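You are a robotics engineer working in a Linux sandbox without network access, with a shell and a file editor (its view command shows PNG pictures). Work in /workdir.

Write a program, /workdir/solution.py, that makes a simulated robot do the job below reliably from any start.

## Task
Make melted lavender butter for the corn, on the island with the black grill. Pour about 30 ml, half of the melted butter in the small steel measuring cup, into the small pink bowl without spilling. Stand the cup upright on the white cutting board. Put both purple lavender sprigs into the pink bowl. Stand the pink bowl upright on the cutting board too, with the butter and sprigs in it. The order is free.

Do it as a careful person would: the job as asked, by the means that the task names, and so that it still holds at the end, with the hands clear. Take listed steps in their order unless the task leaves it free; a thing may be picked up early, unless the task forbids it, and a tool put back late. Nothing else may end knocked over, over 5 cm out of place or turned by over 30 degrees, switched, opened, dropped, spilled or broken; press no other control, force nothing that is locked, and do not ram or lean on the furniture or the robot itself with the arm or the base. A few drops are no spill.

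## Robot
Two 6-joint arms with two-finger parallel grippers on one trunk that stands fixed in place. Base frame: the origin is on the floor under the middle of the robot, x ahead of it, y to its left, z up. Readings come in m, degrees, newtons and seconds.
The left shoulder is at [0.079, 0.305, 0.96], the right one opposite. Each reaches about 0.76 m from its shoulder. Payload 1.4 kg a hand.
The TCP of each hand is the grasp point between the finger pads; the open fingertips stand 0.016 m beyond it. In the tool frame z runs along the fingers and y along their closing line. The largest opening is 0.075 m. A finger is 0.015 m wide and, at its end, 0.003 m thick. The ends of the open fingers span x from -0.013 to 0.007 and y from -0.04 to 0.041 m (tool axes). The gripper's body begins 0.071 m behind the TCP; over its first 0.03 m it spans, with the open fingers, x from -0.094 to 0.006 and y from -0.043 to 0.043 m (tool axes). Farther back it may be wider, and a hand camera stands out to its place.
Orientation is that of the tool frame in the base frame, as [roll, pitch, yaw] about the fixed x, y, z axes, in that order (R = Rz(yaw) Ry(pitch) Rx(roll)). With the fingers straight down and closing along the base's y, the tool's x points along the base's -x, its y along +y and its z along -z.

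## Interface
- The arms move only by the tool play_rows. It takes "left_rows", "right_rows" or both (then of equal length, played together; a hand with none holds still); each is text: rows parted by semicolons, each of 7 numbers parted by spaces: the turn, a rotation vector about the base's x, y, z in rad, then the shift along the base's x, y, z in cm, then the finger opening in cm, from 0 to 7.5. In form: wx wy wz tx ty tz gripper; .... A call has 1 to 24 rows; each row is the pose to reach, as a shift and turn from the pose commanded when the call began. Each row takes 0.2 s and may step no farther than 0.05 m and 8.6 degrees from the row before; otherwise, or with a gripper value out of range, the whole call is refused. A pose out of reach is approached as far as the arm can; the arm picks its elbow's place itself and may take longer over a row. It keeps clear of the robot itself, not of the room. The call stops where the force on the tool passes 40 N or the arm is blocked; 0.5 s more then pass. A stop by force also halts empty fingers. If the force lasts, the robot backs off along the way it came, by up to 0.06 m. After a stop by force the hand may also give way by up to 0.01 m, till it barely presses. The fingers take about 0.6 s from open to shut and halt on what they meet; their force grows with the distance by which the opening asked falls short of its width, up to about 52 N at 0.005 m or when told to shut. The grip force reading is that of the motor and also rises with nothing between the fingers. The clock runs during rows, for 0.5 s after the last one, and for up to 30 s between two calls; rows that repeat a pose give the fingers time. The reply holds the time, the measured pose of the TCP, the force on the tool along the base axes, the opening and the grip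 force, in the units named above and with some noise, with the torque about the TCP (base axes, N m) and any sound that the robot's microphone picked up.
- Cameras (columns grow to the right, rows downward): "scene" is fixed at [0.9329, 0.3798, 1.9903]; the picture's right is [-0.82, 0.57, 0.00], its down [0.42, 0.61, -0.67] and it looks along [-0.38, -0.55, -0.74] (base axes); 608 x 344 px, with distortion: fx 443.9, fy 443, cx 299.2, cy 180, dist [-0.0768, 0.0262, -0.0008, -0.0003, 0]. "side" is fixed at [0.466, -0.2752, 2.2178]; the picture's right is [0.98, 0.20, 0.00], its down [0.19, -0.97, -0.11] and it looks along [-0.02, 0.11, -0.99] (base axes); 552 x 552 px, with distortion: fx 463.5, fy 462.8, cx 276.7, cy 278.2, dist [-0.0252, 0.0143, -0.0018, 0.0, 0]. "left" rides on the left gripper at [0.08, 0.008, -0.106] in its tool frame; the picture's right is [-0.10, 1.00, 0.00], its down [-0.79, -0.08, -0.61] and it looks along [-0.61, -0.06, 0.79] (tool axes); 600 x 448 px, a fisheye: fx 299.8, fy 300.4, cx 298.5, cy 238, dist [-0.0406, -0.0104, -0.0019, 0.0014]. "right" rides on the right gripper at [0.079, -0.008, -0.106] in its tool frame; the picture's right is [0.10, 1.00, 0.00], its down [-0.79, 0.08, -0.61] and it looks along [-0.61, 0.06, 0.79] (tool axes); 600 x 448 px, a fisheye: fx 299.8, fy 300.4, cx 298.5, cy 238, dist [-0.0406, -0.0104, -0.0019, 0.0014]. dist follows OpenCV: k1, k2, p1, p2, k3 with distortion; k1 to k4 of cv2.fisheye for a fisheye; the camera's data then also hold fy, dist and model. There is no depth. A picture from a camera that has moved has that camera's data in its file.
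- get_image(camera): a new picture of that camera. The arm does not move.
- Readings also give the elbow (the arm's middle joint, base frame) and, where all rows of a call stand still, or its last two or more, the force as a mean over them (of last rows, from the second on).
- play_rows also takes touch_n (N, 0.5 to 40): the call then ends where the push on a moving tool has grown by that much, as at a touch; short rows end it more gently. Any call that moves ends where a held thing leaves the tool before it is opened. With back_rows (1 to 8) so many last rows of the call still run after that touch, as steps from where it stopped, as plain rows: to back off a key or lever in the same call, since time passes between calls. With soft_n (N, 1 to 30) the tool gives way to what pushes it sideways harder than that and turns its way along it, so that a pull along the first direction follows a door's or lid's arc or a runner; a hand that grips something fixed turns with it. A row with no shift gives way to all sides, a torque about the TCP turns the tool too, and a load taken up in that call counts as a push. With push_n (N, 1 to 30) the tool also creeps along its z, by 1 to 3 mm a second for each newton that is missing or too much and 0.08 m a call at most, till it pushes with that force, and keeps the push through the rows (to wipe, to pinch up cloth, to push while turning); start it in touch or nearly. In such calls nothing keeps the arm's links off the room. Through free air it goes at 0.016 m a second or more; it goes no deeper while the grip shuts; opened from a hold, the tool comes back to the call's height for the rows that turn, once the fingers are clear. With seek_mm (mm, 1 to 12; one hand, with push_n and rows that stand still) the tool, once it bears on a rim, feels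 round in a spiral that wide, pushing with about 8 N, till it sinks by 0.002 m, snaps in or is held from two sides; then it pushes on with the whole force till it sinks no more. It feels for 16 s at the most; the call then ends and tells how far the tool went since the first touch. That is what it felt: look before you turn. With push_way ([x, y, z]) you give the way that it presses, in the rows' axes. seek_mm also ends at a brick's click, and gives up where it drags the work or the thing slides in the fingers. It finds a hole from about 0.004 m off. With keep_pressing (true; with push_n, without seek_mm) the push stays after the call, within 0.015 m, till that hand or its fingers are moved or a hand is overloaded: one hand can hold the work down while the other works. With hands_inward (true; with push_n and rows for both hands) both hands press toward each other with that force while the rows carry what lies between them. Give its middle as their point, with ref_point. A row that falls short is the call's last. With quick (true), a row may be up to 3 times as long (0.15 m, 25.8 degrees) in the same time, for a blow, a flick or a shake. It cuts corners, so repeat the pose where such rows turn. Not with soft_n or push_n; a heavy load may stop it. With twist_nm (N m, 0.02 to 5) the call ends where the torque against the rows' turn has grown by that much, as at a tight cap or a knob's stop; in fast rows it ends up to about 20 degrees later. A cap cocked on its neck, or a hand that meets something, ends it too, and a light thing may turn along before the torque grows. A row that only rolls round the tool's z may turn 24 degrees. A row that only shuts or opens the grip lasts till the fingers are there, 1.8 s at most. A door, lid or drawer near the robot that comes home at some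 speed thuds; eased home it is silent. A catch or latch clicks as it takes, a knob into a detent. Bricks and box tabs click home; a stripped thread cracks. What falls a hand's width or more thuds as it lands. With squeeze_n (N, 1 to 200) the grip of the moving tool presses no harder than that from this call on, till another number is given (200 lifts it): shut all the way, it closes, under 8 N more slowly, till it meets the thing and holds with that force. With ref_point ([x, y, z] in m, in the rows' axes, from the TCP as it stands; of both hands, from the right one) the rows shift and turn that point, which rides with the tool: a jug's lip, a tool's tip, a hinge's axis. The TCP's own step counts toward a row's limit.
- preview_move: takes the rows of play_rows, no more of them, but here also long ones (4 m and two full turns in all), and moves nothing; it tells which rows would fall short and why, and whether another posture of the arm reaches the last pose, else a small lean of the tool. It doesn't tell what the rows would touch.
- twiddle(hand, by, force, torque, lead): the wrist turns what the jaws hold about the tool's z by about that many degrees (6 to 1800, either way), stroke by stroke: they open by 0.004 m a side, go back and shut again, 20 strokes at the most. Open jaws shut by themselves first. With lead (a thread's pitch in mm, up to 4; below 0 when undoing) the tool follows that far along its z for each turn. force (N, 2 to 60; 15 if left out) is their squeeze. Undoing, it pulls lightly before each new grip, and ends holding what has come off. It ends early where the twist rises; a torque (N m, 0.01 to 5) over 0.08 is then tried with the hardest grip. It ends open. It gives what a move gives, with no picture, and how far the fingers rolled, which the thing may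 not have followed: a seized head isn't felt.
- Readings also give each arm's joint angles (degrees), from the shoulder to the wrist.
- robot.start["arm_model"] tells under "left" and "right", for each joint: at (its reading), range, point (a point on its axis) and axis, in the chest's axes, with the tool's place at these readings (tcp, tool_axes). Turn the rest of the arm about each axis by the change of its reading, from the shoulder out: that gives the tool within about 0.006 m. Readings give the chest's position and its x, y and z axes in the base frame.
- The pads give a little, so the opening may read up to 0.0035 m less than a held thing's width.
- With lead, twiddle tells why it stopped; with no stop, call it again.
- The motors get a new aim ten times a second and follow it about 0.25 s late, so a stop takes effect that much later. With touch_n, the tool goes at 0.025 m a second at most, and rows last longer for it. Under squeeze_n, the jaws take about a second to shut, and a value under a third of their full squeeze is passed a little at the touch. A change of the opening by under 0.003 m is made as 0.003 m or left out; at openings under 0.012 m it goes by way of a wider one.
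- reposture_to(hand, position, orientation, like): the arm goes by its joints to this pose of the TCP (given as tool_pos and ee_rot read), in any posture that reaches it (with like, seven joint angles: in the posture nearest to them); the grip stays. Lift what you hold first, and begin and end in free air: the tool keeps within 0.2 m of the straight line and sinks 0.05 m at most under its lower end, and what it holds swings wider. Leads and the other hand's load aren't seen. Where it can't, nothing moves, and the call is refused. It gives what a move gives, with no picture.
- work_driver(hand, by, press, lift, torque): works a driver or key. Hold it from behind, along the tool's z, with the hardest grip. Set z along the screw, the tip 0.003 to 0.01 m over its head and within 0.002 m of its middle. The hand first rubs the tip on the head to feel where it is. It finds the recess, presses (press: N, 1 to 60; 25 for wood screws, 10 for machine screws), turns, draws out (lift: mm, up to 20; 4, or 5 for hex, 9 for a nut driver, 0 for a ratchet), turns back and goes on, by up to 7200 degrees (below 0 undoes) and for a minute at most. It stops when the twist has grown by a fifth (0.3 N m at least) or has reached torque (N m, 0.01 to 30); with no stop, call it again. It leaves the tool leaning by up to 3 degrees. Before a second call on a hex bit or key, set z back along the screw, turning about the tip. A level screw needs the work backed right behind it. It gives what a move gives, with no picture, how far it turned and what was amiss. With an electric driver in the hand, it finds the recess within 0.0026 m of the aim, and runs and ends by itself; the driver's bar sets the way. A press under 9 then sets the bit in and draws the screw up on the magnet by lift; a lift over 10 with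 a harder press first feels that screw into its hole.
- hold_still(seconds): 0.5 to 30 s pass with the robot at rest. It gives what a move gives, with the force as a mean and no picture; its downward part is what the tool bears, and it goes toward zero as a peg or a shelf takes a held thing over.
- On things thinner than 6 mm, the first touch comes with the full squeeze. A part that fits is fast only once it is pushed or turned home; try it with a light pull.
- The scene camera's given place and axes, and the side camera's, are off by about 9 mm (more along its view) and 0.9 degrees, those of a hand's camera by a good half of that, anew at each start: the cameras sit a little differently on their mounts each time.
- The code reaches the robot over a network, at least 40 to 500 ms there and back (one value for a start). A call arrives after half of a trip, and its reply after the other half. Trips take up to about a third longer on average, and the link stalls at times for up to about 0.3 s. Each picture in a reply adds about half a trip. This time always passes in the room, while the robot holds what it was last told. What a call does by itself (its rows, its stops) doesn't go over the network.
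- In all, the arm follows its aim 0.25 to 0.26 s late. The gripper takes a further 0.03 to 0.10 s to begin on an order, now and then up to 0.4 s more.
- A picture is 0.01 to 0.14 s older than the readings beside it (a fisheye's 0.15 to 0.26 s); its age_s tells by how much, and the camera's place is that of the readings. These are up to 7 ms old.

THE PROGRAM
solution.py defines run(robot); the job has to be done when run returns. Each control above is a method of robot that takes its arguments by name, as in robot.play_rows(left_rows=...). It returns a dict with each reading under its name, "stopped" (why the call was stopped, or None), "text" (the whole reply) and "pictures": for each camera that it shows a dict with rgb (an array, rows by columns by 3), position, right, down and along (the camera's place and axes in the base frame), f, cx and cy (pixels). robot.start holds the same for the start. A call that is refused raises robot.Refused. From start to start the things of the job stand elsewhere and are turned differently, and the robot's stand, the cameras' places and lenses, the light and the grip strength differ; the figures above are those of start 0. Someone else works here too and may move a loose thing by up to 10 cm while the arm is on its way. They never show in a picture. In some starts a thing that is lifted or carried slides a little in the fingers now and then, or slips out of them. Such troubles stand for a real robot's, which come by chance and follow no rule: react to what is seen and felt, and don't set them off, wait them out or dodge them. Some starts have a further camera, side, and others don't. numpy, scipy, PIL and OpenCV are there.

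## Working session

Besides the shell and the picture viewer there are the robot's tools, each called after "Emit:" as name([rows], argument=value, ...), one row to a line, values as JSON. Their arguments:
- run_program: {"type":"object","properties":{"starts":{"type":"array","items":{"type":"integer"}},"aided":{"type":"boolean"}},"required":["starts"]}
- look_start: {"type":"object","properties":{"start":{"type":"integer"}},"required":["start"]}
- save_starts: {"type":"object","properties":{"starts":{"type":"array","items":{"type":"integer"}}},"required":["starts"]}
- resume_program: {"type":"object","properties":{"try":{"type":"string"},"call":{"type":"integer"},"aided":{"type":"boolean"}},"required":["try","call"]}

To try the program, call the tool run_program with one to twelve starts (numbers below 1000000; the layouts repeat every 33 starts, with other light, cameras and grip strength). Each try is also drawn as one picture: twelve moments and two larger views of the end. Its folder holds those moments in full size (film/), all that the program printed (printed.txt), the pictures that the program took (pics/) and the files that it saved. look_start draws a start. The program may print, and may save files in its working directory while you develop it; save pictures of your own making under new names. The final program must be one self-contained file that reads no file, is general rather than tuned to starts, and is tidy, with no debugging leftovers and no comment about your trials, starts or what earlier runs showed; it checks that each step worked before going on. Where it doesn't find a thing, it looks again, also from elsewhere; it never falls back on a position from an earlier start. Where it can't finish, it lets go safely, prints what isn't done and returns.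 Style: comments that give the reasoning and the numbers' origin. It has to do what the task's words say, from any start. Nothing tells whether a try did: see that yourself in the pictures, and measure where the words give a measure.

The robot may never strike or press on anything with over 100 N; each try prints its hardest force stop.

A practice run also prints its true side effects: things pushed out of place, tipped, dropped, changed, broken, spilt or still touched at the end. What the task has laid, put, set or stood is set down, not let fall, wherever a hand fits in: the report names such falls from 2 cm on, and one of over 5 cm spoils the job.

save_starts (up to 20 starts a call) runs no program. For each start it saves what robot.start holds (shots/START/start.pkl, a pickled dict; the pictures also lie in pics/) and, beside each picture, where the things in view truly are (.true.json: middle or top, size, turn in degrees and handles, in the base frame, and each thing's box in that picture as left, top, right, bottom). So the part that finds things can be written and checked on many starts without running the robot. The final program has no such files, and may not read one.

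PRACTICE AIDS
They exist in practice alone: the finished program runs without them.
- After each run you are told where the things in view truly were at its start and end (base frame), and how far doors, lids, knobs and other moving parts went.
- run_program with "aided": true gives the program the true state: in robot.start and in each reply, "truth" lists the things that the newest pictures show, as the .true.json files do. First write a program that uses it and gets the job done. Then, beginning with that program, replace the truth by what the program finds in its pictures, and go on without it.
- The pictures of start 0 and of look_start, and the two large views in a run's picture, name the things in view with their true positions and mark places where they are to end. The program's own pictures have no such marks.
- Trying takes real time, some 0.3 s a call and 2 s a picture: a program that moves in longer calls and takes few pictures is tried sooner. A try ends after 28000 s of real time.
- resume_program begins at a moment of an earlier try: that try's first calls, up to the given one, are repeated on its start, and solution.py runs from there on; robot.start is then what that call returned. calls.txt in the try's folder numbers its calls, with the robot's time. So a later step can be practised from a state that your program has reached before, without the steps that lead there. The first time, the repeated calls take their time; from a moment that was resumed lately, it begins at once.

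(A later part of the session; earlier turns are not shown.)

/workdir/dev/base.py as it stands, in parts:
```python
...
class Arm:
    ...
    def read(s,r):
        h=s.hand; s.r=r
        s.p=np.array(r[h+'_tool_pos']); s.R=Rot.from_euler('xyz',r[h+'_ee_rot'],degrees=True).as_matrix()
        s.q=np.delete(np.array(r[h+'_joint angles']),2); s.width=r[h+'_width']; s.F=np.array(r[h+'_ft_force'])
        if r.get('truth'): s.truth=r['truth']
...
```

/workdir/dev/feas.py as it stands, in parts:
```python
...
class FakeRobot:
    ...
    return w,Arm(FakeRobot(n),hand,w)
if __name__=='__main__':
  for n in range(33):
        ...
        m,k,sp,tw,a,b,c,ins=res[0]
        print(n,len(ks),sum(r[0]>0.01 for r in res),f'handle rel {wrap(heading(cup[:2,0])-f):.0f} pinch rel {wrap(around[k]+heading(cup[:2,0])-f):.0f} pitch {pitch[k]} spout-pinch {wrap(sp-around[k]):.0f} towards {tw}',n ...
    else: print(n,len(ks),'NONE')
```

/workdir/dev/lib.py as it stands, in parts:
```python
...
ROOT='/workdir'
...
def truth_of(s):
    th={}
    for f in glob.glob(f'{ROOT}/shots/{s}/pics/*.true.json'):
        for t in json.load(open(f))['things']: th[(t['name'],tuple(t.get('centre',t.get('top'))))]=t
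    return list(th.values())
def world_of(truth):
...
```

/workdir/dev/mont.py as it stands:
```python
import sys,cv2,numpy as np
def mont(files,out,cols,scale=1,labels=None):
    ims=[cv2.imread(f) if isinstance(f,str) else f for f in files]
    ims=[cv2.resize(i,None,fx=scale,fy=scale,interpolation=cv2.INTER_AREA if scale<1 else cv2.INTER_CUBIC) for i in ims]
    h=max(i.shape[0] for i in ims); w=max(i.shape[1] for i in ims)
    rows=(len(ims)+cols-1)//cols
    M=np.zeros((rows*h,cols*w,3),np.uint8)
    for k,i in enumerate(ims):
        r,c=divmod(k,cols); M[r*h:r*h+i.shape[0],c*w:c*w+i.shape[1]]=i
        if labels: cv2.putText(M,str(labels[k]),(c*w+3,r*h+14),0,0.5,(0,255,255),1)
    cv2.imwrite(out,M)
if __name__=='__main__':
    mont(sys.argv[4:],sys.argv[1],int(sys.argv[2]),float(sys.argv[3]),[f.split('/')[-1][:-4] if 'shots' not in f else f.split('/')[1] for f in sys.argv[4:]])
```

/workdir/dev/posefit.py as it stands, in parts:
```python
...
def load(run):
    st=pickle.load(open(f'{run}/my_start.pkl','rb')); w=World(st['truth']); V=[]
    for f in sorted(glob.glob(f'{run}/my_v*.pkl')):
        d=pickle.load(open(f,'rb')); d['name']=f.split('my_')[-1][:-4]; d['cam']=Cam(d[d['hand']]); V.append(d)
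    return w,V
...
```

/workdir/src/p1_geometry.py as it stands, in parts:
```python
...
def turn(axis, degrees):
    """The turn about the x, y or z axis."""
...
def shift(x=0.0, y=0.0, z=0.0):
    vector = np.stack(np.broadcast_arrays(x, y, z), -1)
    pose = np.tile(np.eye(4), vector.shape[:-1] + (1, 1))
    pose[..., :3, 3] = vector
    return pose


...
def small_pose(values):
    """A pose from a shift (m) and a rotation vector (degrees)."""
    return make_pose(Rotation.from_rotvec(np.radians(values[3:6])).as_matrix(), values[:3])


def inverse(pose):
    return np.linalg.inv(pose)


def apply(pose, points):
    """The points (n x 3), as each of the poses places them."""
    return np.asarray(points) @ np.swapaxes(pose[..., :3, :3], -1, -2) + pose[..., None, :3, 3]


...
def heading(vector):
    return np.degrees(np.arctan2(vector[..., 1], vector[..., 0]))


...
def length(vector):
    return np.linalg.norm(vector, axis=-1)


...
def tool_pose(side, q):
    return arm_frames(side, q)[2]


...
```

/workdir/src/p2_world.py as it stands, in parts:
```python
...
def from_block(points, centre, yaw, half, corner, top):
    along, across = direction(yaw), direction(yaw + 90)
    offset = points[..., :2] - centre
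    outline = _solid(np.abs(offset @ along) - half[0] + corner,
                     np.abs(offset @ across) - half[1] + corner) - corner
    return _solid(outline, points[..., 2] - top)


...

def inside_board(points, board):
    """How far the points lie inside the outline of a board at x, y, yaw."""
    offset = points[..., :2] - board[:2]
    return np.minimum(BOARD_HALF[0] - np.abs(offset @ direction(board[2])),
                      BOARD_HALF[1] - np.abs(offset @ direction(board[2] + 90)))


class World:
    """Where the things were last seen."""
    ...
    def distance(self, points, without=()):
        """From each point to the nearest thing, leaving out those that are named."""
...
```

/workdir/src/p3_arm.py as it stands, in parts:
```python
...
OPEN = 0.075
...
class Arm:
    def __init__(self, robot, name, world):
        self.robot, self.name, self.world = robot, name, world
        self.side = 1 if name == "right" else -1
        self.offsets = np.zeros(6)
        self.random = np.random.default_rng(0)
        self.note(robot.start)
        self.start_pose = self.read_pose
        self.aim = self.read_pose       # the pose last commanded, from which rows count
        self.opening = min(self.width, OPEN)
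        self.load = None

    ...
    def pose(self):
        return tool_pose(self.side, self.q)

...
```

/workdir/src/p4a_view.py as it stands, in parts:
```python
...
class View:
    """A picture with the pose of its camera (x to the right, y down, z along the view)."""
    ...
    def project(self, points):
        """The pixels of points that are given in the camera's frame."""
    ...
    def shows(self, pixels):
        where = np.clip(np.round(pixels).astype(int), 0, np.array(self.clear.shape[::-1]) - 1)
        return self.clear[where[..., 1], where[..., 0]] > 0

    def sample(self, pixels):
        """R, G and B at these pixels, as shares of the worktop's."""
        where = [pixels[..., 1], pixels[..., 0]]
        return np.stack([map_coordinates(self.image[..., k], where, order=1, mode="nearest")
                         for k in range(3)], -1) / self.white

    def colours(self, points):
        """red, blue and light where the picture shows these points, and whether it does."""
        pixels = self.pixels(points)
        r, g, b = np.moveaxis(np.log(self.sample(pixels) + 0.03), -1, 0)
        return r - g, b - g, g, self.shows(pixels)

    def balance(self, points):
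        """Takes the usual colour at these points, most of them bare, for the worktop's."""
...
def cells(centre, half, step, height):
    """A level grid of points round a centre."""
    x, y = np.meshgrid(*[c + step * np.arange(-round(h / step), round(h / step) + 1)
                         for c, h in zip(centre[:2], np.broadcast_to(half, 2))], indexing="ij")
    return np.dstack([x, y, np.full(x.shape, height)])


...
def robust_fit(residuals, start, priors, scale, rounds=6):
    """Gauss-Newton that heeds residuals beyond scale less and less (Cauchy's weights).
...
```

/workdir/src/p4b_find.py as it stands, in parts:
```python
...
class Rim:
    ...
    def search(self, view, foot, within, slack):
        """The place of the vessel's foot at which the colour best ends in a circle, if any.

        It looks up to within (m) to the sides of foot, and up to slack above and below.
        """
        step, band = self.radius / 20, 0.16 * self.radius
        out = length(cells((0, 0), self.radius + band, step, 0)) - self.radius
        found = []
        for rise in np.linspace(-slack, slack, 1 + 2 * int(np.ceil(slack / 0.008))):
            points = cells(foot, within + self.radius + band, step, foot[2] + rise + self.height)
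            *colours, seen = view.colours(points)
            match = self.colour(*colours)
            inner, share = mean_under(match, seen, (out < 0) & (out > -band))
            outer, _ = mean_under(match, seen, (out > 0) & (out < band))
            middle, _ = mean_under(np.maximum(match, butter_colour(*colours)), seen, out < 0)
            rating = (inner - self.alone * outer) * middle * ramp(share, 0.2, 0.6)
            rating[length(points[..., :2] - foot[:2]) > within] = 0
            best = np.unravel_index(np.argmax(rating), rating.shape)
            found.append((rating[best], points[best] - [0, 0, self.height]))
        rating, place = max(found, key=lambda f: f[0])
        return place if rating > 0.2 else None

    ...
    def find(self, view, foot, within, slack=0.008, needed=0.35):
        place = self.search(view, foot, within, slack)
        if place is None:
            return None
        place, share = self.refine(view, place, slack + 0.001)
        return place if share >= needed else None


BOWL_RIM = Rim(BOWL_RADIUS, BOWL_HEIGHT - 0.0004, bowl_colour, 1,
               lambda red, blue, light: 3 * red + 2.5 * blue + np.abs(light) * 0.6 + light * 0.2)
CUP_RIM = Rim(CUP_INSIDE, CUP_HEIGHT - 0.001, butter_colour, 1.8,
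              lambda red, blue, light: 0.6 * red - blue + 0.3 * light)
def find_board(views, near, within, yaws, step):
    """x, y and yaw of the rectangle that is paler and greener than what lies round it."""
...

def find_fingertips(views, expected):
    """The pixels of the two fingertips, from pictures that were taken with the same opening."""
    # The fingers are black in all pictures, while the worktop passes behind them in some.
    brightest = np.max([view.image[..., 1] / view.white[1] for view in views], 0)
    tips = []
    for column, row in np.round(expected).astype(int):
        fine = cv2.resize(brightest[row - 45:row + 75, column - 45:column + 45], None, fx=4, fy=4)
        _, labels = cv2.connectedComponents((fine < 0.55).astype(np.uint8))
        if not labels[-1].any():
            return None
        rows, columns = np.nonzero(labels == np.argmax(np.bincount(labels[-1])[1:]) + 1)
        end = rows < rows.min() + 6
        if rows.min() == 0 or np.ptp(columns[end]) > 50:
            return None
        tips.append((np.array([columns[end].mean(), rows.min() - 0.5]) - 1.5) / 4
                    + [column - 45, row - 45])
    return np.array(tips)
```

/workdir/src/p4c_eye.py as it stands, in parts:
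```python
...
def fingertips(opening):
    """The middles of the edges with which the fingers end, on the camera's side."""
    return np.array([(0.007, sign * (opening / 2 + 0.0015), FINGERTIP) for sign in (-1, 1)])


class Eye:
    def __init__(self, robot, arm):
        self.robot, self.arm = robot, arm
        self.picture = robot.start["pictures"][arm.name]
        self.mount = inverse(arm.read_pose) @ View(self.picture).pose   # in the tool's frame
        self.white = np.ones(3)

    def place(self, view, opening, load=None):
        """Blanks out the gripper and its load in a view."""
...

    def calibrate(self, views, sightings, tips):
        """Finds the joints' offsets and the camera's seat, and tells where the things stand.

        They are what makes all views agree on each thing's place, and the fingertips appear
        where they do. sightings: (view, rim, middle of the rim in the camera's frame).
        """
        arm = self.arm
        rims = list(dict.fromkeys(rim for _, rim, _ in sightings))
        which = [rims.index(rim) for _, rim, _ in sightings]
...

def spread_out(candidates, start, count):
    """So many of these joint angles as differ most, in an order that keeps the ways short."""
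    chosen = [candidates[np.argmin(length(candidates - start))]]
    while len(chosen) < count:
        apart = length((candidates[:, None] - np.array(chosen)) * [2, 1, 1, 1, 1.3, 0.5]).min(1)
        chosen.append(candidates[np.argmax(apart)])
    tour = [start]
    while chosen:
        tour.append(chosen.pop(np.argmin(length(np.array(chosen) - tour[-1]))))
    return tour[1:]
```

```bash
cd /workdir; cat > /tmp/l1.py <<'E'
import sys; sys.path.insert(0,'/workdir/dev')
from lib import *
L=pickle.load(open('/workdir/runs/011_start9/my_log.pkl','rb')); e=L[-1]; print(e['stopped'],e['r0'],e['r1'],len(e['path'])); print(e['path'][::4])
print(tool_pose(1,e['r1'])[:3,3])
for r in sorted(glob.glob('/workdir/runs/011_*')):
    L=[e for e in pickle.load(open(r+'/my_log.pkl','rb')) if not e['stopped']]
    err=np.array([e['path'][-1]-e['r1'] for e in L]); mv=np.array([e['path'][-1]-e['path'][max(0,len(e['path'])-4)] for e in L])
    out=[]
    for j in range(6):
        k=np.abs(mv[:,j])>1; A=np.c_[np.sign(mv[k,j]),np.ones(k.sum())]; c=np.linalg.lstsq(A,err[k,j],rcond=None)[0]; out.append(f'{c[0]:5.2f} {c[1]:5.2f} ~{np.std(err[k,j]-A@c):.2f}')
    print(r[-8:],' | '.join(out))
E
python3 /tmp/l1.py; tail -3 runs/011_start9/calls.txt
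```

```text
True [ 67.8  24.3  74.5  63.2 120.3  20.9] [ 82.1  44.7  52.7  66.5 141.1 -43.3] 21
[[ 67.9326  25.1743  73.495   63.3906 120.6134  20.0272]
 [ 71.1376  29.7378  68.6153  64.1938 125.2698   5.7868]
 [ 75.7206  36.2633  61.6378  65.3422 131.9281 -14.5757]
 [ 80.3418  42.8432  54.602   66.5002 138.642  -35.1082]
 [ 85.0116  49.4923  47.4923  67.6703 145.4264 -55.8565]
 [ 87.2936  52.7416  44.0179  68.2422 148.7419 -65.996 ]]
[0.2714 0.1437 1.0178]
1_start0  0.13 -0.09 ~0.19 |  0.26 -0.15 ~0.11 |  0.16  0.26 ~0.41 | -0.06 -0.29 ~0.29 |  0.37 -0.09 ~0.26 |  0.36 -0.05 ~0.16
_start12  0.29 -0.13 ~0.12 |  0.39 -0.00 ~0.22 |  0.20  0.02 ~0.38 |  0.21  0.07 ~0.32 |  0.49 -0.08 ~0.13 |  0.34  0.08 ~0.15
_start16  0.20  0.03 ~0.09 |  0.44 -0.12 ~0.15 |  0.28  0.22 ~0.23 |  0.24 -0.24 ~0.19 |  0.34 -0.02 ~0.19 |  0.36  0.05 ~0.14
1_start2  0.24  0.07 ~0.22 |  0.53  0.30 ~0.48 |  0.31  0.01 ~1.27 |  0.57  0.10 ~0.53 |  0.58 -0.03 ~0.27 |  0.34  0.09 ~0.24
_start21  0.17 -0.00 ~0.17 |  0.26 -0.01 ~0.17 |  0.15  0.03 ~0.28 |  0.43  0.09 ~0.21 |  0.47  0.02 ~0.21 |  0.39 -0.13 ~0.20
_start31  0.25 -0.03 ~0.08 |  0.39 -0.01 ~0.18 |  0.45  0.08 ~0.26 |  0.37 -0.13 ~0.27 |  0.38 -0.03 ~0.15 |  0.23 -0.04 ~0.13
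1_start7  0.22 -0.02 ~0.18 |  0.40  0.19 ~0.30 |  0.29 -0.15 ~0.40 |  0.28  0.06 ~0.44 |  0.39  0.13 ~0.19 |  0.29  0.00 ~0.25
1_start9  0.31 -0.06 ~0.20 |  0.49  0.30 ~0.35 |  0.49 -0.46 ~0.66 |  0.26  0.29 ~0.43 |  0.47  0.02 ~0.28 |  0.27  0.07 ~0.18
25 43.0 s get_image
26 48.0 s play_rows
27 51.8 s play_rows
```

```bash
cd /workdir; cat > dev/off.py <<'E'
from feas import *
from mont import mont
class Rob:
    def __init__(s,st): s.start=st
def load(run):
    st,V=pickle.load(open(run+'/my_views.pkl','rb')); n=int(run.split('start')[-1]); w=world_of(truth_of(n))
    arm=Arm(Rob(st),'left' if w.board[1]>0 else 'right',World()); eye=Eye(arm.robot,arm); views=[]
    for d in V:
        v=View(d['pic']); v.read_q=d['q']; v.pose=tool_pose(arm.side,d['q'])@eye.mount; eye.place(v,d['width']); v.tag=d['tag']; v.rgb=d['pic']['rgb']
        v.balance(cells((0.58,v.pose[1,3]),(0.24,0.3),0.01,TOP).reshape(-1,3)); views.append(v)
    return n,w,arm,eye,views
def calib(run,verbose=True):
    n,w,arm,eye,views=load(run); S=[v for v in views if v.tag=='survey']; t0=time.time()
    tips=find_fingertips(S,S[0].project(apply(inverse(eye.mount),fingertips(arm.width))))
    near={BOWL_RIM:w.bowl[:3,3]+[0.02,-0.02,0],CUP_RIM:w.cup[:3,3]+[0.02,-0.02,0]}
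    for slack,needed in((0.032,0.15),(0.008,0.35)):
        sights=[]
        for v in S:
            for rim in near:
                f=rim.find(v,near[rim],0.15,slack,needed)
                if f is not None: sights.append((v,rim,apply(inverse(v.pose),[f+[0,0,rim.height]])[0]))
        places,med=eye.calibrate(views,sights,tips)
        if verbose: print(n,len(sights),f'{med:.2f}',np.round(arm.offsets,1),np.round(eye.values[6:12]*[1000,1000,1000,1,1,1],1),np.round(1000*(places[BOWL_RIM]-w.bowl[:2,3])),np.round(1000*(places[CUP_RIM]-w.cup[:2,3])),f'{time.time()-t0:.1f}s')
    if verbose:
        E=np.array([apply(v.pose,[m])[0]-np.r_[places[r],TOP+r.height] for v,r,m in sights]); print('    tips',np.round(tips.ravel(),1),'scatter',np.round(1000*np.median(np.abs(E),0),1),np.round(1000*np.abs(E).max(0),1))
    return n,w,arm,eye,views,places
if __name__=='__main__':
    A={}
    for run in sorted(glob.glob(ROOT+'/runs/011_*')):
        if os.path.exists(run+'/my_views.pkl'):
            n,w,arm,eye,views,places=calib(run); A[n]=(w,arm.side,arm.offsets,eye.mount,views,places[BOWL_RIM],places[CUP_RIM])
    pickle.dump(A,open('/tmp/cal.pkl','wb'))
E
python3 dev/off.py
```

```text
0 14 0.41 [-0.1 -0.2 -0.1  0.1 -2.2  1.9] [-1.2  0.4 -4.3 -0.6 -0.1 -0.1] [1. 8.] [2. 8.] 13.6s
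0 14 0.36 [-0.1 -0.3  0.1  0.1 -2.2  1.8] [-1.1  0.2 -4.2 -0.7 -0.1 -0.1] [-0.  8.] [1. 8.] 18.2s
    tips [224.3 193.5 379.2 207. ] scatter [1.4 1.4 1.6] [ 9.8 13.8  9.2]
12 14 0.40 [-0.2 -0.1 -0.8 -1.7 -1.9  1.2] [-0.1 -2.4 -7.4 -0.6  0.  -0.1] [14.  5.] [15.  5.] 12.0s
12 14 0.37 [-0.1 -0.2 -0.2 -1.7 -2.   1.3] [ 0.  -3.2 -7.5 -0.9 -0.  -0.1] [10.  6.] [12.  8.] 15.5s
    tips [223.  199.2 375.6 212.5] scatter [1.6 1.6 2. ] [ 6.2 10.8  9.2]
16 13 0.33 [-0.1 -0.2  0.6  1.9  1.  -2.1] [ 1.8 -5.8 -1.9 -0.7 -0.  -0.5] [-8. -5.] [-9. -3.] 10.2s
16 14 0.33 [ 0.  -0.3  0.8  1.7  1.1 -2.1] [ 1.7 -5.7 -2.1 -0.6  0.  -0.5] [-7. -5.] [-8. -3.] 13.5s
    tips [217.4 204.2 375.4 218.5] scatter [1. 1. 2.] [ 3.9  5.8 10.1]
2 14 0.33 [ 0.  -0.1  0.1 -0.  -1.6 -2.8] [-1.5 -3.4 19.3 -0.4  0.1  0.1] [ 5. -3.] [ 5. -4.] 12.1s
2 14 0.27 [ 0.1 -0.   0.1  0.  -1.4 -2.7] [-1.5 -3.5 19.3 -0.4  0.1  0.1] [ 4. -2.] [ 4. -3.] 16.4s
    tips [210.1 210.8 392.7 195.5] scatter [1.3 1.6 0.9] [4.9 3.7 6. ]
21 14 0.36 [-0.1  0.1 -0.7  0.4  2.4  3.1] [-0.1 -5.7 -4.4 -0.6 -0.1 -0.3] [ 5. -7.] [-4. -7.] 8.9s
21 14 0.30 [-0.   0.1 -0.5  0.4  2.4  3.1] [-0.1 -6.  -4.4 -0.7 -0.1 -0.3] [ 3. -6.] [-5. -5.] 12.0s
    tips [221.1 205.  376.3 218.5] scatter [2.7 1.4 3.2] [10.7 13.3 11.2]
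31 14 0.36 [-0.1 -0.3 -0.1 -0.8 -0.6  3.1] [ 1.1 -4.6 -5.4 -0.7 -0.2 -0.3] [6. 4.] [2. 4.] 9.8s
31 14 0.27 [-0.  -0.2 -0.1 -0.7 -0.6  3.1] [ 1.1 -4.8 -5.4 -0.7 -0.2 -0.3] [5. 4.] [1. 4.] 14.0s
    tips [220.8 202.5 374.9 216. ] scatter [1.5 0.9 1.8] [ 3.5  3.3 14.7]
7 14 0.49 [-0.1 -0.2 -0.1 -4.6  4.3  6.3] [-1.3 -3.2 12.3 -0.6  0.5 -0. ] [12. 16.] [17. 15.] 10.6s
7 14 0.68 [-0.3  0.1  0.  -4.3  3.4  5.6] [-1.9 -3.2 12.6 -0.6  0.8 -0. ] [12.  7.] [14. 10.] 15.2s
    tips [211.9 210.8 386.3 196.5] scatter [1.1 2.9 2.7] [9.9 6.9 6.9]
```

```bash
cd /workdir; cat > /tmp/t3.py <<'E'
import sys; sys.path.insert(0,'/workdir/dev')
from feas import *
R={'left':[],'right':[]}
for n in range(40):
    rb=FakeRobot(n)
    for h in R:
        arm=Arm(rb,h,World()); eye=Eye(rb,arm); v=View(eye.picture); v.white=np.ones(3)*110
        e=v.project(apply(inverse(eye.mount),fingertips(arm.width))); t=find_fingertips([v],e)
        if t is not None: R[h].append(np.r_[length(t[1]-t[0])/length(e[1]-e[0]),t.mean(0)-e.mean(0),heading(t[1]-t[0])-heading(e[1]-e[0]),v.focal[0],eye.mount[:3,3]*1000])
for h in R: print(h,len(R[h])); print(np.round(np.percentile(R[h],[0,25,50,75,100],axis=0),2))
E
python3 /tmp/t3.py
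```

```text
left 30
[[   0.94  -31.04  -16.36   -1.45  299.8    79.11    7.44 -106.75]
 [   1.01  -19.76   -6.15    0.13  299.8    79.39    7.67 -106.52]
 [   1.16   -6.26   -0.79    0.42  299.8    79.46    7.76 -106.43]
 [   1.27    2.13    5.14    6.    299.8    79.59    7.88 -106.34]
 [   1.33   18.19   15.08   10.01  299.8    79.95    8.2  -106.12]]
right 33
[[   0.95  -18.54  -12.28   -0.93  299.8    78.96   -8.28 -106.47]
 [   0.98   -3.74   -1.49   -0.1   299.8    79.28   -8.   -106.34]
 [   1.     -0.3     4.3     0.09  299.8    79.52   -7.75 -106.18]
 [   1.04    3.01    7.5     0.32  299.8    79.79   -7.53 -106.1 ]
 [   1.17   14.81   14.62    0.95  299.8    80.48   -7.14 -105.8 ]]
```

```bash
cd /workdir; python3 - <<'E'
s=open('src/p4c_eye.py').read()
i=s.index("    def calibrate"); j=s.index("def spread_out")
s=s[:i]+'''    def calibrate(self, views, tips, sightings, board=None):
        """Finds the joints' offsets and the camera's seat, and corrects the views by them.

        They are what makes all views agree on where each thing is, and the fingertips appear
        where they do. sightings: (view, rim, middle of the rim in the camera's frame).
        Gives the median miss, which is under 1 if all is as expected.
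        """
        arm = self.arm
        rims = list(dict.fromkeys(rim for _, rim, _ in sightings))
        which = np.array([rims.index(rim) for _, rim, _ in sightings])
        where = [views.index(view) for view, _, _ in sightings]
        seen = np.array([middle for _, _, middle in sightings])
        read_q = np.array([view.read_q for view in views])
        edges = [] if board is None else [board_edges(view, board) for view in views]
        board = np.zeros(3) if board is None else board

        def residuals(values):
            mount = self.given_mount @ small_pose(values[6:12])
            to_camera = inverse(tool_pose(arm.side, read_q + values[:6]) @ mount)
            middles = np.c_[values[15:].reshape(-1, 2), [TOP + rim.height for rim in rims]]
            expected = apply(to_camera[where], middles[which, None])[:, 0]
            # Slack in the joints leaves 1.5 mm, and 0.6 pixels of a rim's size tell its distance.
            misses = [(expected * (length(seen) / length(expected))[:, None] - seen) / 0.0015,
                      np.log(length(expected) / length(seen)) / length(seen)
                      * [500 * rims[k].radius for k in which]]
            for pose, (points, pixels, across) in zip(to_camera, edges):
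                points = apply(pose @ board_pose(board + values[12:15]), points)
                misses.append(((views[0].project(points) - pixels) * across).sum(1) / 2)
            if tips is not None:
                misses.append(2 * (views[0].project(apply(inverse(mount), fingertips(OPEN))) - tips))
            return np.concatenate([miss.ravel() for miss in misses])

        places = np.array([apply(view.pose, [middle])[0, :2] for view, _, middle in sightings])
        values = np.r_[arm.offsets, self.seat, 0, 0, 0,
                       np.ravel([np.median(places[which == k], 0) for k in range(len(rims))])]
        # The errors that the robot's description names: degrees for joints, m and degrees for
        # the camera's seat. The places of the things are free.
        priors = np.r_[1, 1, 1.5, 2.5, 2.5, 2.5, 0.005, 0.005, 0.012, 0.5, 0.5, 0.5, 0.1, 0.1, 10,
                       [10] * 2 * len(rims)]
        for scale in (30, 8, 2) if not edges else (4, 1.5):
            values = robust_fit(residuals, values, priors, scale, 4)
        arm.offsets, self.seat = values[:6], values[6:12]
        self.mount = self.given_mount @ small_pose(self.seat)
        for view in views:
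            view.pose = tool_pose(arm.side, view.read_q + arm.offsets) @ self.mount
        self.values = values
        return np.median(np.abs(residuals(values)))


'''+s[j:]
s=s.replace('''        self.mount = inverse(arm.read_pose) @ View(self.picture).pose   # in the tool's frame
''','''        self.given_mount = inverse(arm.read_pose) @ View(self.picture).pose     # on the tool
        self.mount, self.seat = self.given_mount, np.zeros(6)
''').replace("(0.007, sign * (opening","(0.005, sign * (opening")
open('src/p4c_eye.py','w').write(s)
s=open('src/p3_arm.py').read().replace("        self.start_pose = self.read_pose\n",""); open('src/p3_arm.py','w').write(s)
s=open('src/p2_world.py').read()
s=s.replace("def inside_board","""def board_pose(board):
    return shift(board[0], board[1], BOARD_TOP) @ turn("z", board[2])


def inside_board""")
open('src/p2_world.py','w').write(s)
s=open('src/p4b_find.py').read()
s=s.replace("def find_fingertips",'''def board_edges(view, board):
    """Points on the board's outline (in its own frame), their pixels and the way across them."""
    outward = np.repeat([(1, 0, 0), (-1, 0, 0), (0, 1, 0), (0, -1, 0)], 12, 0)
    along = np.tile(np.linspace(-0.85, 0.85, 12), 4)[:, None] * outward[:, [1, 0, 2]]
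    points, pose = (outward + along) * [*BOARD_HALF, 0], board_pose(board)
    pixels, across, strong = view.edges(apply(pose, points), outward @ pose[:3, :3].T, 6,
                                        lambda red, blue, light: 2 * blue - 3 * red + light)
    some = (strong > 0.08) & (view.sample(pixels - 3 * across)[:, 1] > 0.7)
    return points[some], pixels[some], across[some]


def find_fingertips''')
s=s.replace("step, band = self.radius / 20, 0.16 * self.radius","step, band = self.radius / 16, 0.16 * self.radius").replace("int(np.ceil(slack / 0.008))","int(np.ceil(np.sqrt(slack / 0.008)))")
open('src/p4b_find.py','w').write(s)
s=open('dev/off.py').read()
i=s.index("    for slack,needed"); j=s.index("    return n,w,arm,eye,views,places")
s=s[:i]+'''    board=None
    for it,(slack,needed) in enumerate(((0.032,0.15),(0.008,0.35),(0,0))):
        if it<2:
            sights=[]
            for v in S:
                for rim in near:
                    f=rim.find(v,near[rim],0.15,slack,needed)
                    if f is not None: sights.append((v,rim,apply(inverse(v.pose),[f+[0,0,rim.height]])[0]))
        if it: board=find_board(S,w.board+0.02,0.1,np.arange(-5,5.1,1),0.004)
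        med=eye.calibrate(S,tips,sights,board)
        places=dict(zip(dict.fromkeys(r for _,r,_ in sights),eye.values[15:].reshape(-1,2)))
        if verbose and it: print(n,len(sights),f'{med:.2f}',np.round(arm.offsets,1),np.round(eye.values[6:12]*[1000,1000,1000,1,1,1],1),np.round(1000*(places[BOWL_RIM]-w.bowl[:2,3])),np.round(1000*(places[CUP_RIM]-w.cup[:2,3])),np.round((board-w.board)*[1000,1000,1]),np.round(eye.values[12:15]*[1000,1000,1],1),f'{time.time()-t0:.1f}s')
    for v in views: v.pose=tool_pose(arm.side,v.read_q+arm.offsets)@eye.mount
    if verbose:
      for rr in near:
        E=np.array([apply(v.pose,[m])[0]-np.r_[places[r],TOP+r.height] for v,r,m in sights if r is rr]); print('    z',np.round(1000*E[:,2]),end='')
      print(' edges',[len(board_edges(v,board)[0]) for v in S])
'''+s[j:]
open('dev/off.py','w').write(s)
E
python3 dev/off.py
```

```text
0 14 0.21 [-0.  -0.3  0.4 -0.1 -2.1  1.9] [-0.7  3.1 -7.1 -0.3 -0.1 -0.2] [-1.  8.] [-0.  7.] [0. 8. 0.] [ 1.1  2.5 -0. ] 8.7s
0 14 0.20 [-0.  -0.3  0.4 -0.1 -2.1  1.9] [-0.6  3.1 -7.1 -0.4 -0.  -0.2] [-1.  8.] [-0.  7.] [ 0. 12.  0.] [ 1.1 -1.7 -0.1] 10.0s
    z [-1.  1.  0.  0.  0.  1.  1.]    z [ 3.  2. -8. -2.  9.  1.  9.] edges [31, 35, 42, 27, 37, 39, 27]
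12 14 0.23 [-0.  -0.3  0.1 -1.9 -1.9  1.2] [-0.  -0.3 -9.6 -0.5  0.1 -0.1] [9. 7.] [11.  7.] [20.  4.  0.] [-8.4  3.6  0.2] 8.7s
12 14 0.22 [-0.  -0.3  0.  -1.9 -1.9  1.1] [-0.1 -0.3 -9.2 -0.5  0.1 -0.1] [9. 7.] [11.  7.] [12.  8.  0.] [-0.4 -0.5  0.3] 10.3s
    z [-3. -0. -1. -0. -1. -1. -1.]    z [ 5.  5. -7.  1. 10.  2. 12.] edges [31, 37, 41, 35, 34, 36, 27]
16 14 0.23 [ 0.  -0.3  0.7  1.7  0.8 -2.4] [ 1.5 -2.8 -3.2 -0.2  0.1 -0.4] [-7. -3.] [-7. -3.] [-12.  -8.  -0.] [4.7 3.7 0.4] 10.4s
16 14 0.23 [ 0.1 -0.3  0.7  1.7  0.8 -2.4] [ 1.4 -2.9 -3.1 -0.2  0.1 -0.4] [-7. -3.] [-7. -2.] [-8. -4.  0.] [ 0.9  0.2 -0.5] 11.9s
    z [-1.  1. -1. -0. -1. -2. -1.]    z [-0.  1.  6.  3. 11. 10. -4.] edges [28, 36, 24, 38, 33, 35, 40]
2 14 0.25 [ 0.  -0.2  0.3 -0.3 -1.8 -2.7] [-1.3 -0.9 20.5  0.1  0.1  0.1] [ 6. -3.] [ 6. -4.] [-4. -4. -2.] [7.9 0.4 1.2] 9.1s
2 14 0.25 [ 0.  -0.2  0.3 -0.4 -1.8 -2.6] [-1.3 -0.8 20.5  0.1  0.1  0.1] [ 6. -3.] [ 6. -4.] [ 4. -4. -0.] [0.5 0.6 0.1] 10.2s
    z [ 1. -1.  2.  2.  1.  2.  2.]    z [1. 8. 0. 5. 7. 3. 1.] edges [23, 17, 21, 20, 18, 11, 16]
21 14 0.23 [-0.2 -0.1 -0.5  0.3  2.2  2.7] [-0.3 -3.4 -3.8 -0.3 -0.1 -0.3] [ 4. -6.] [-2. -7.] [  0. -12.  -0.] [1.7 0.9 0.1] 7.6s
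21 14 0.23 [-0.1 -0.1 -0.5  0.3  2.2  2.7] [-0.4 -3.4 -3.7 -0.3 -0.1 -0.3] [ 4. -6.] [-2. -6.] [  0. -12.   0.] [ 1.6  1.3 -0.8] 8.9s
    z [-3.  1. -1. -2. -4. -2. -0.]    z [ 10.   5. -10.   4.  11.   5.  11.] edges [34, 32, 37, 32, 37, 29, 26]
31 14 0.25 [-0.1 -0.3 -0.2 -0.9 -0.6  2.5] [ 0.7 -2.3 -4.7 -0.4 -0.  -0.3] [7. 4.] [6. 3.] [ 4.  4. -0.] [4.4 1.1 0.5] 7.8s
31 14 0.25 [-0.1 -0.3 -0.2 -0.8 -0.6  2.5] [ 0.6 -2.3 -4.7 -0.4 -0.  -0.3] [7. 4.] [6. 3.] [8. 8. 0.] [ 0.4 -2.8 -0.4] 9.2s
    z [0. 2. 3. 1. 1. 1. 0.]    z [ 2. 19.  7.  3. -3.  1.  6.] edges [38, 15, 22, 35, 32, 25, 27]
7 14 0.31 [-0.2 -0.2  0.5 -5.2  3.4  6. ] [-1.3 -0.5 13.9 -0.1  0.6 -0. ] [17.  9.] [18. 11.] [12. 20.  0.] [ 7.5 -4.5 -0. ] 7.9s
7 14 0.32 [-0.2 -0.2  0.5 -5.1  3.4  6. ] [-1.3 -0.5 13.9 -0.1  0.6 -0. ] [17.  9.] [18. 11.] [16. 16.  0.] [ 3.7 -0.8  0. ] 9.0s
    z [2. 6. 4. 5. 3. 5. 3.]    z [-2.  3.  9.  6.  1.  6. -7.] edges [30, 24, 24, 25, 21, 25, 31]
```

```bash
cd /workdir; cat >> src/p4b_find.py <<'E'


def standing_colour(red, blue, light):
    """What is neither worktop, board, bowl nor a shadow on them."""
    return (light < -1.15) | (blue < -0.2) | (red > 0.2) | ((blue > 0.3) & (light < -0.3))


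def find_heights(views, points, least):
    """How high things stand on each cell of a grid on the worktop.

    A cell is built up as long as nearly all views that show the point above it show a thing
    there, and no fewer than least do.
    """
    heights, standing = np.zeros(points.shape[:2]), np.ones(points.shape[:2], bool)
    for level in np.arange(0.01, 0.2, 0.02):
        votes = count = 0
        for view in views:
            *colours, seen = view.colours(points + [0, 0, level])
            votes, count = votes + (seen & standing_colour(*colours)), count + seen
        standing &= (votes >= least) & (votes >= 0.8 * count)
        heights[standing] = level + 0.01
    return heights
E
cat > /tmp/t4.py <<'E'
import sys; sys.path.insert(0,'/workdir/dev')
from off import *
A=pickle.load(open('/tmp/cal.pkl','rb')); ims=[]
for n in (0,2,16,31):
    w,side,offs,mount,views,pb,pc=A[n]; S=[v for v in views if v.tag=='survey']
    P=cells(w.board[:2]+[-0.1,0.1],(0.36,0.6),0.004,TOP)
    C=[];M=[]
    for v in S:
        u=v.pixels(P); C.append(np.where(v.shows(u)[...,None],v.sample(u),np.nan))
    with np.errstate(all='ignore'): im=np.nan_to_num(np.nanmedian(C,0))
    im=np.uint8(np.clip(im*150,0,255))[...,::-1]
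    H=find_heights(S,P,2); h=cv2.applyColorMap(np.uint8(H*1250),cv2.COLORMAP_JET)
    d=from_block(P+[0,0,0.01],w.grill[:2]+pb-w.bowl[:2,3],0,GRILL_HALF,0.07,GRILL_TOP); h[np.abs(d)<0.002]=255
    ims+=[im[::-1,::-1],h[::-1,::-1]]
mont(ims,'/tmp/a.png',4,1.5)
mont([v.rgb[...,::-1] for v in A[16][4][:3]+A[16][4][-3:]],'/tmp/b.png',3)
E
python3 /tmp/t4.py 2>/dev/null
```

```text
(no output)
```

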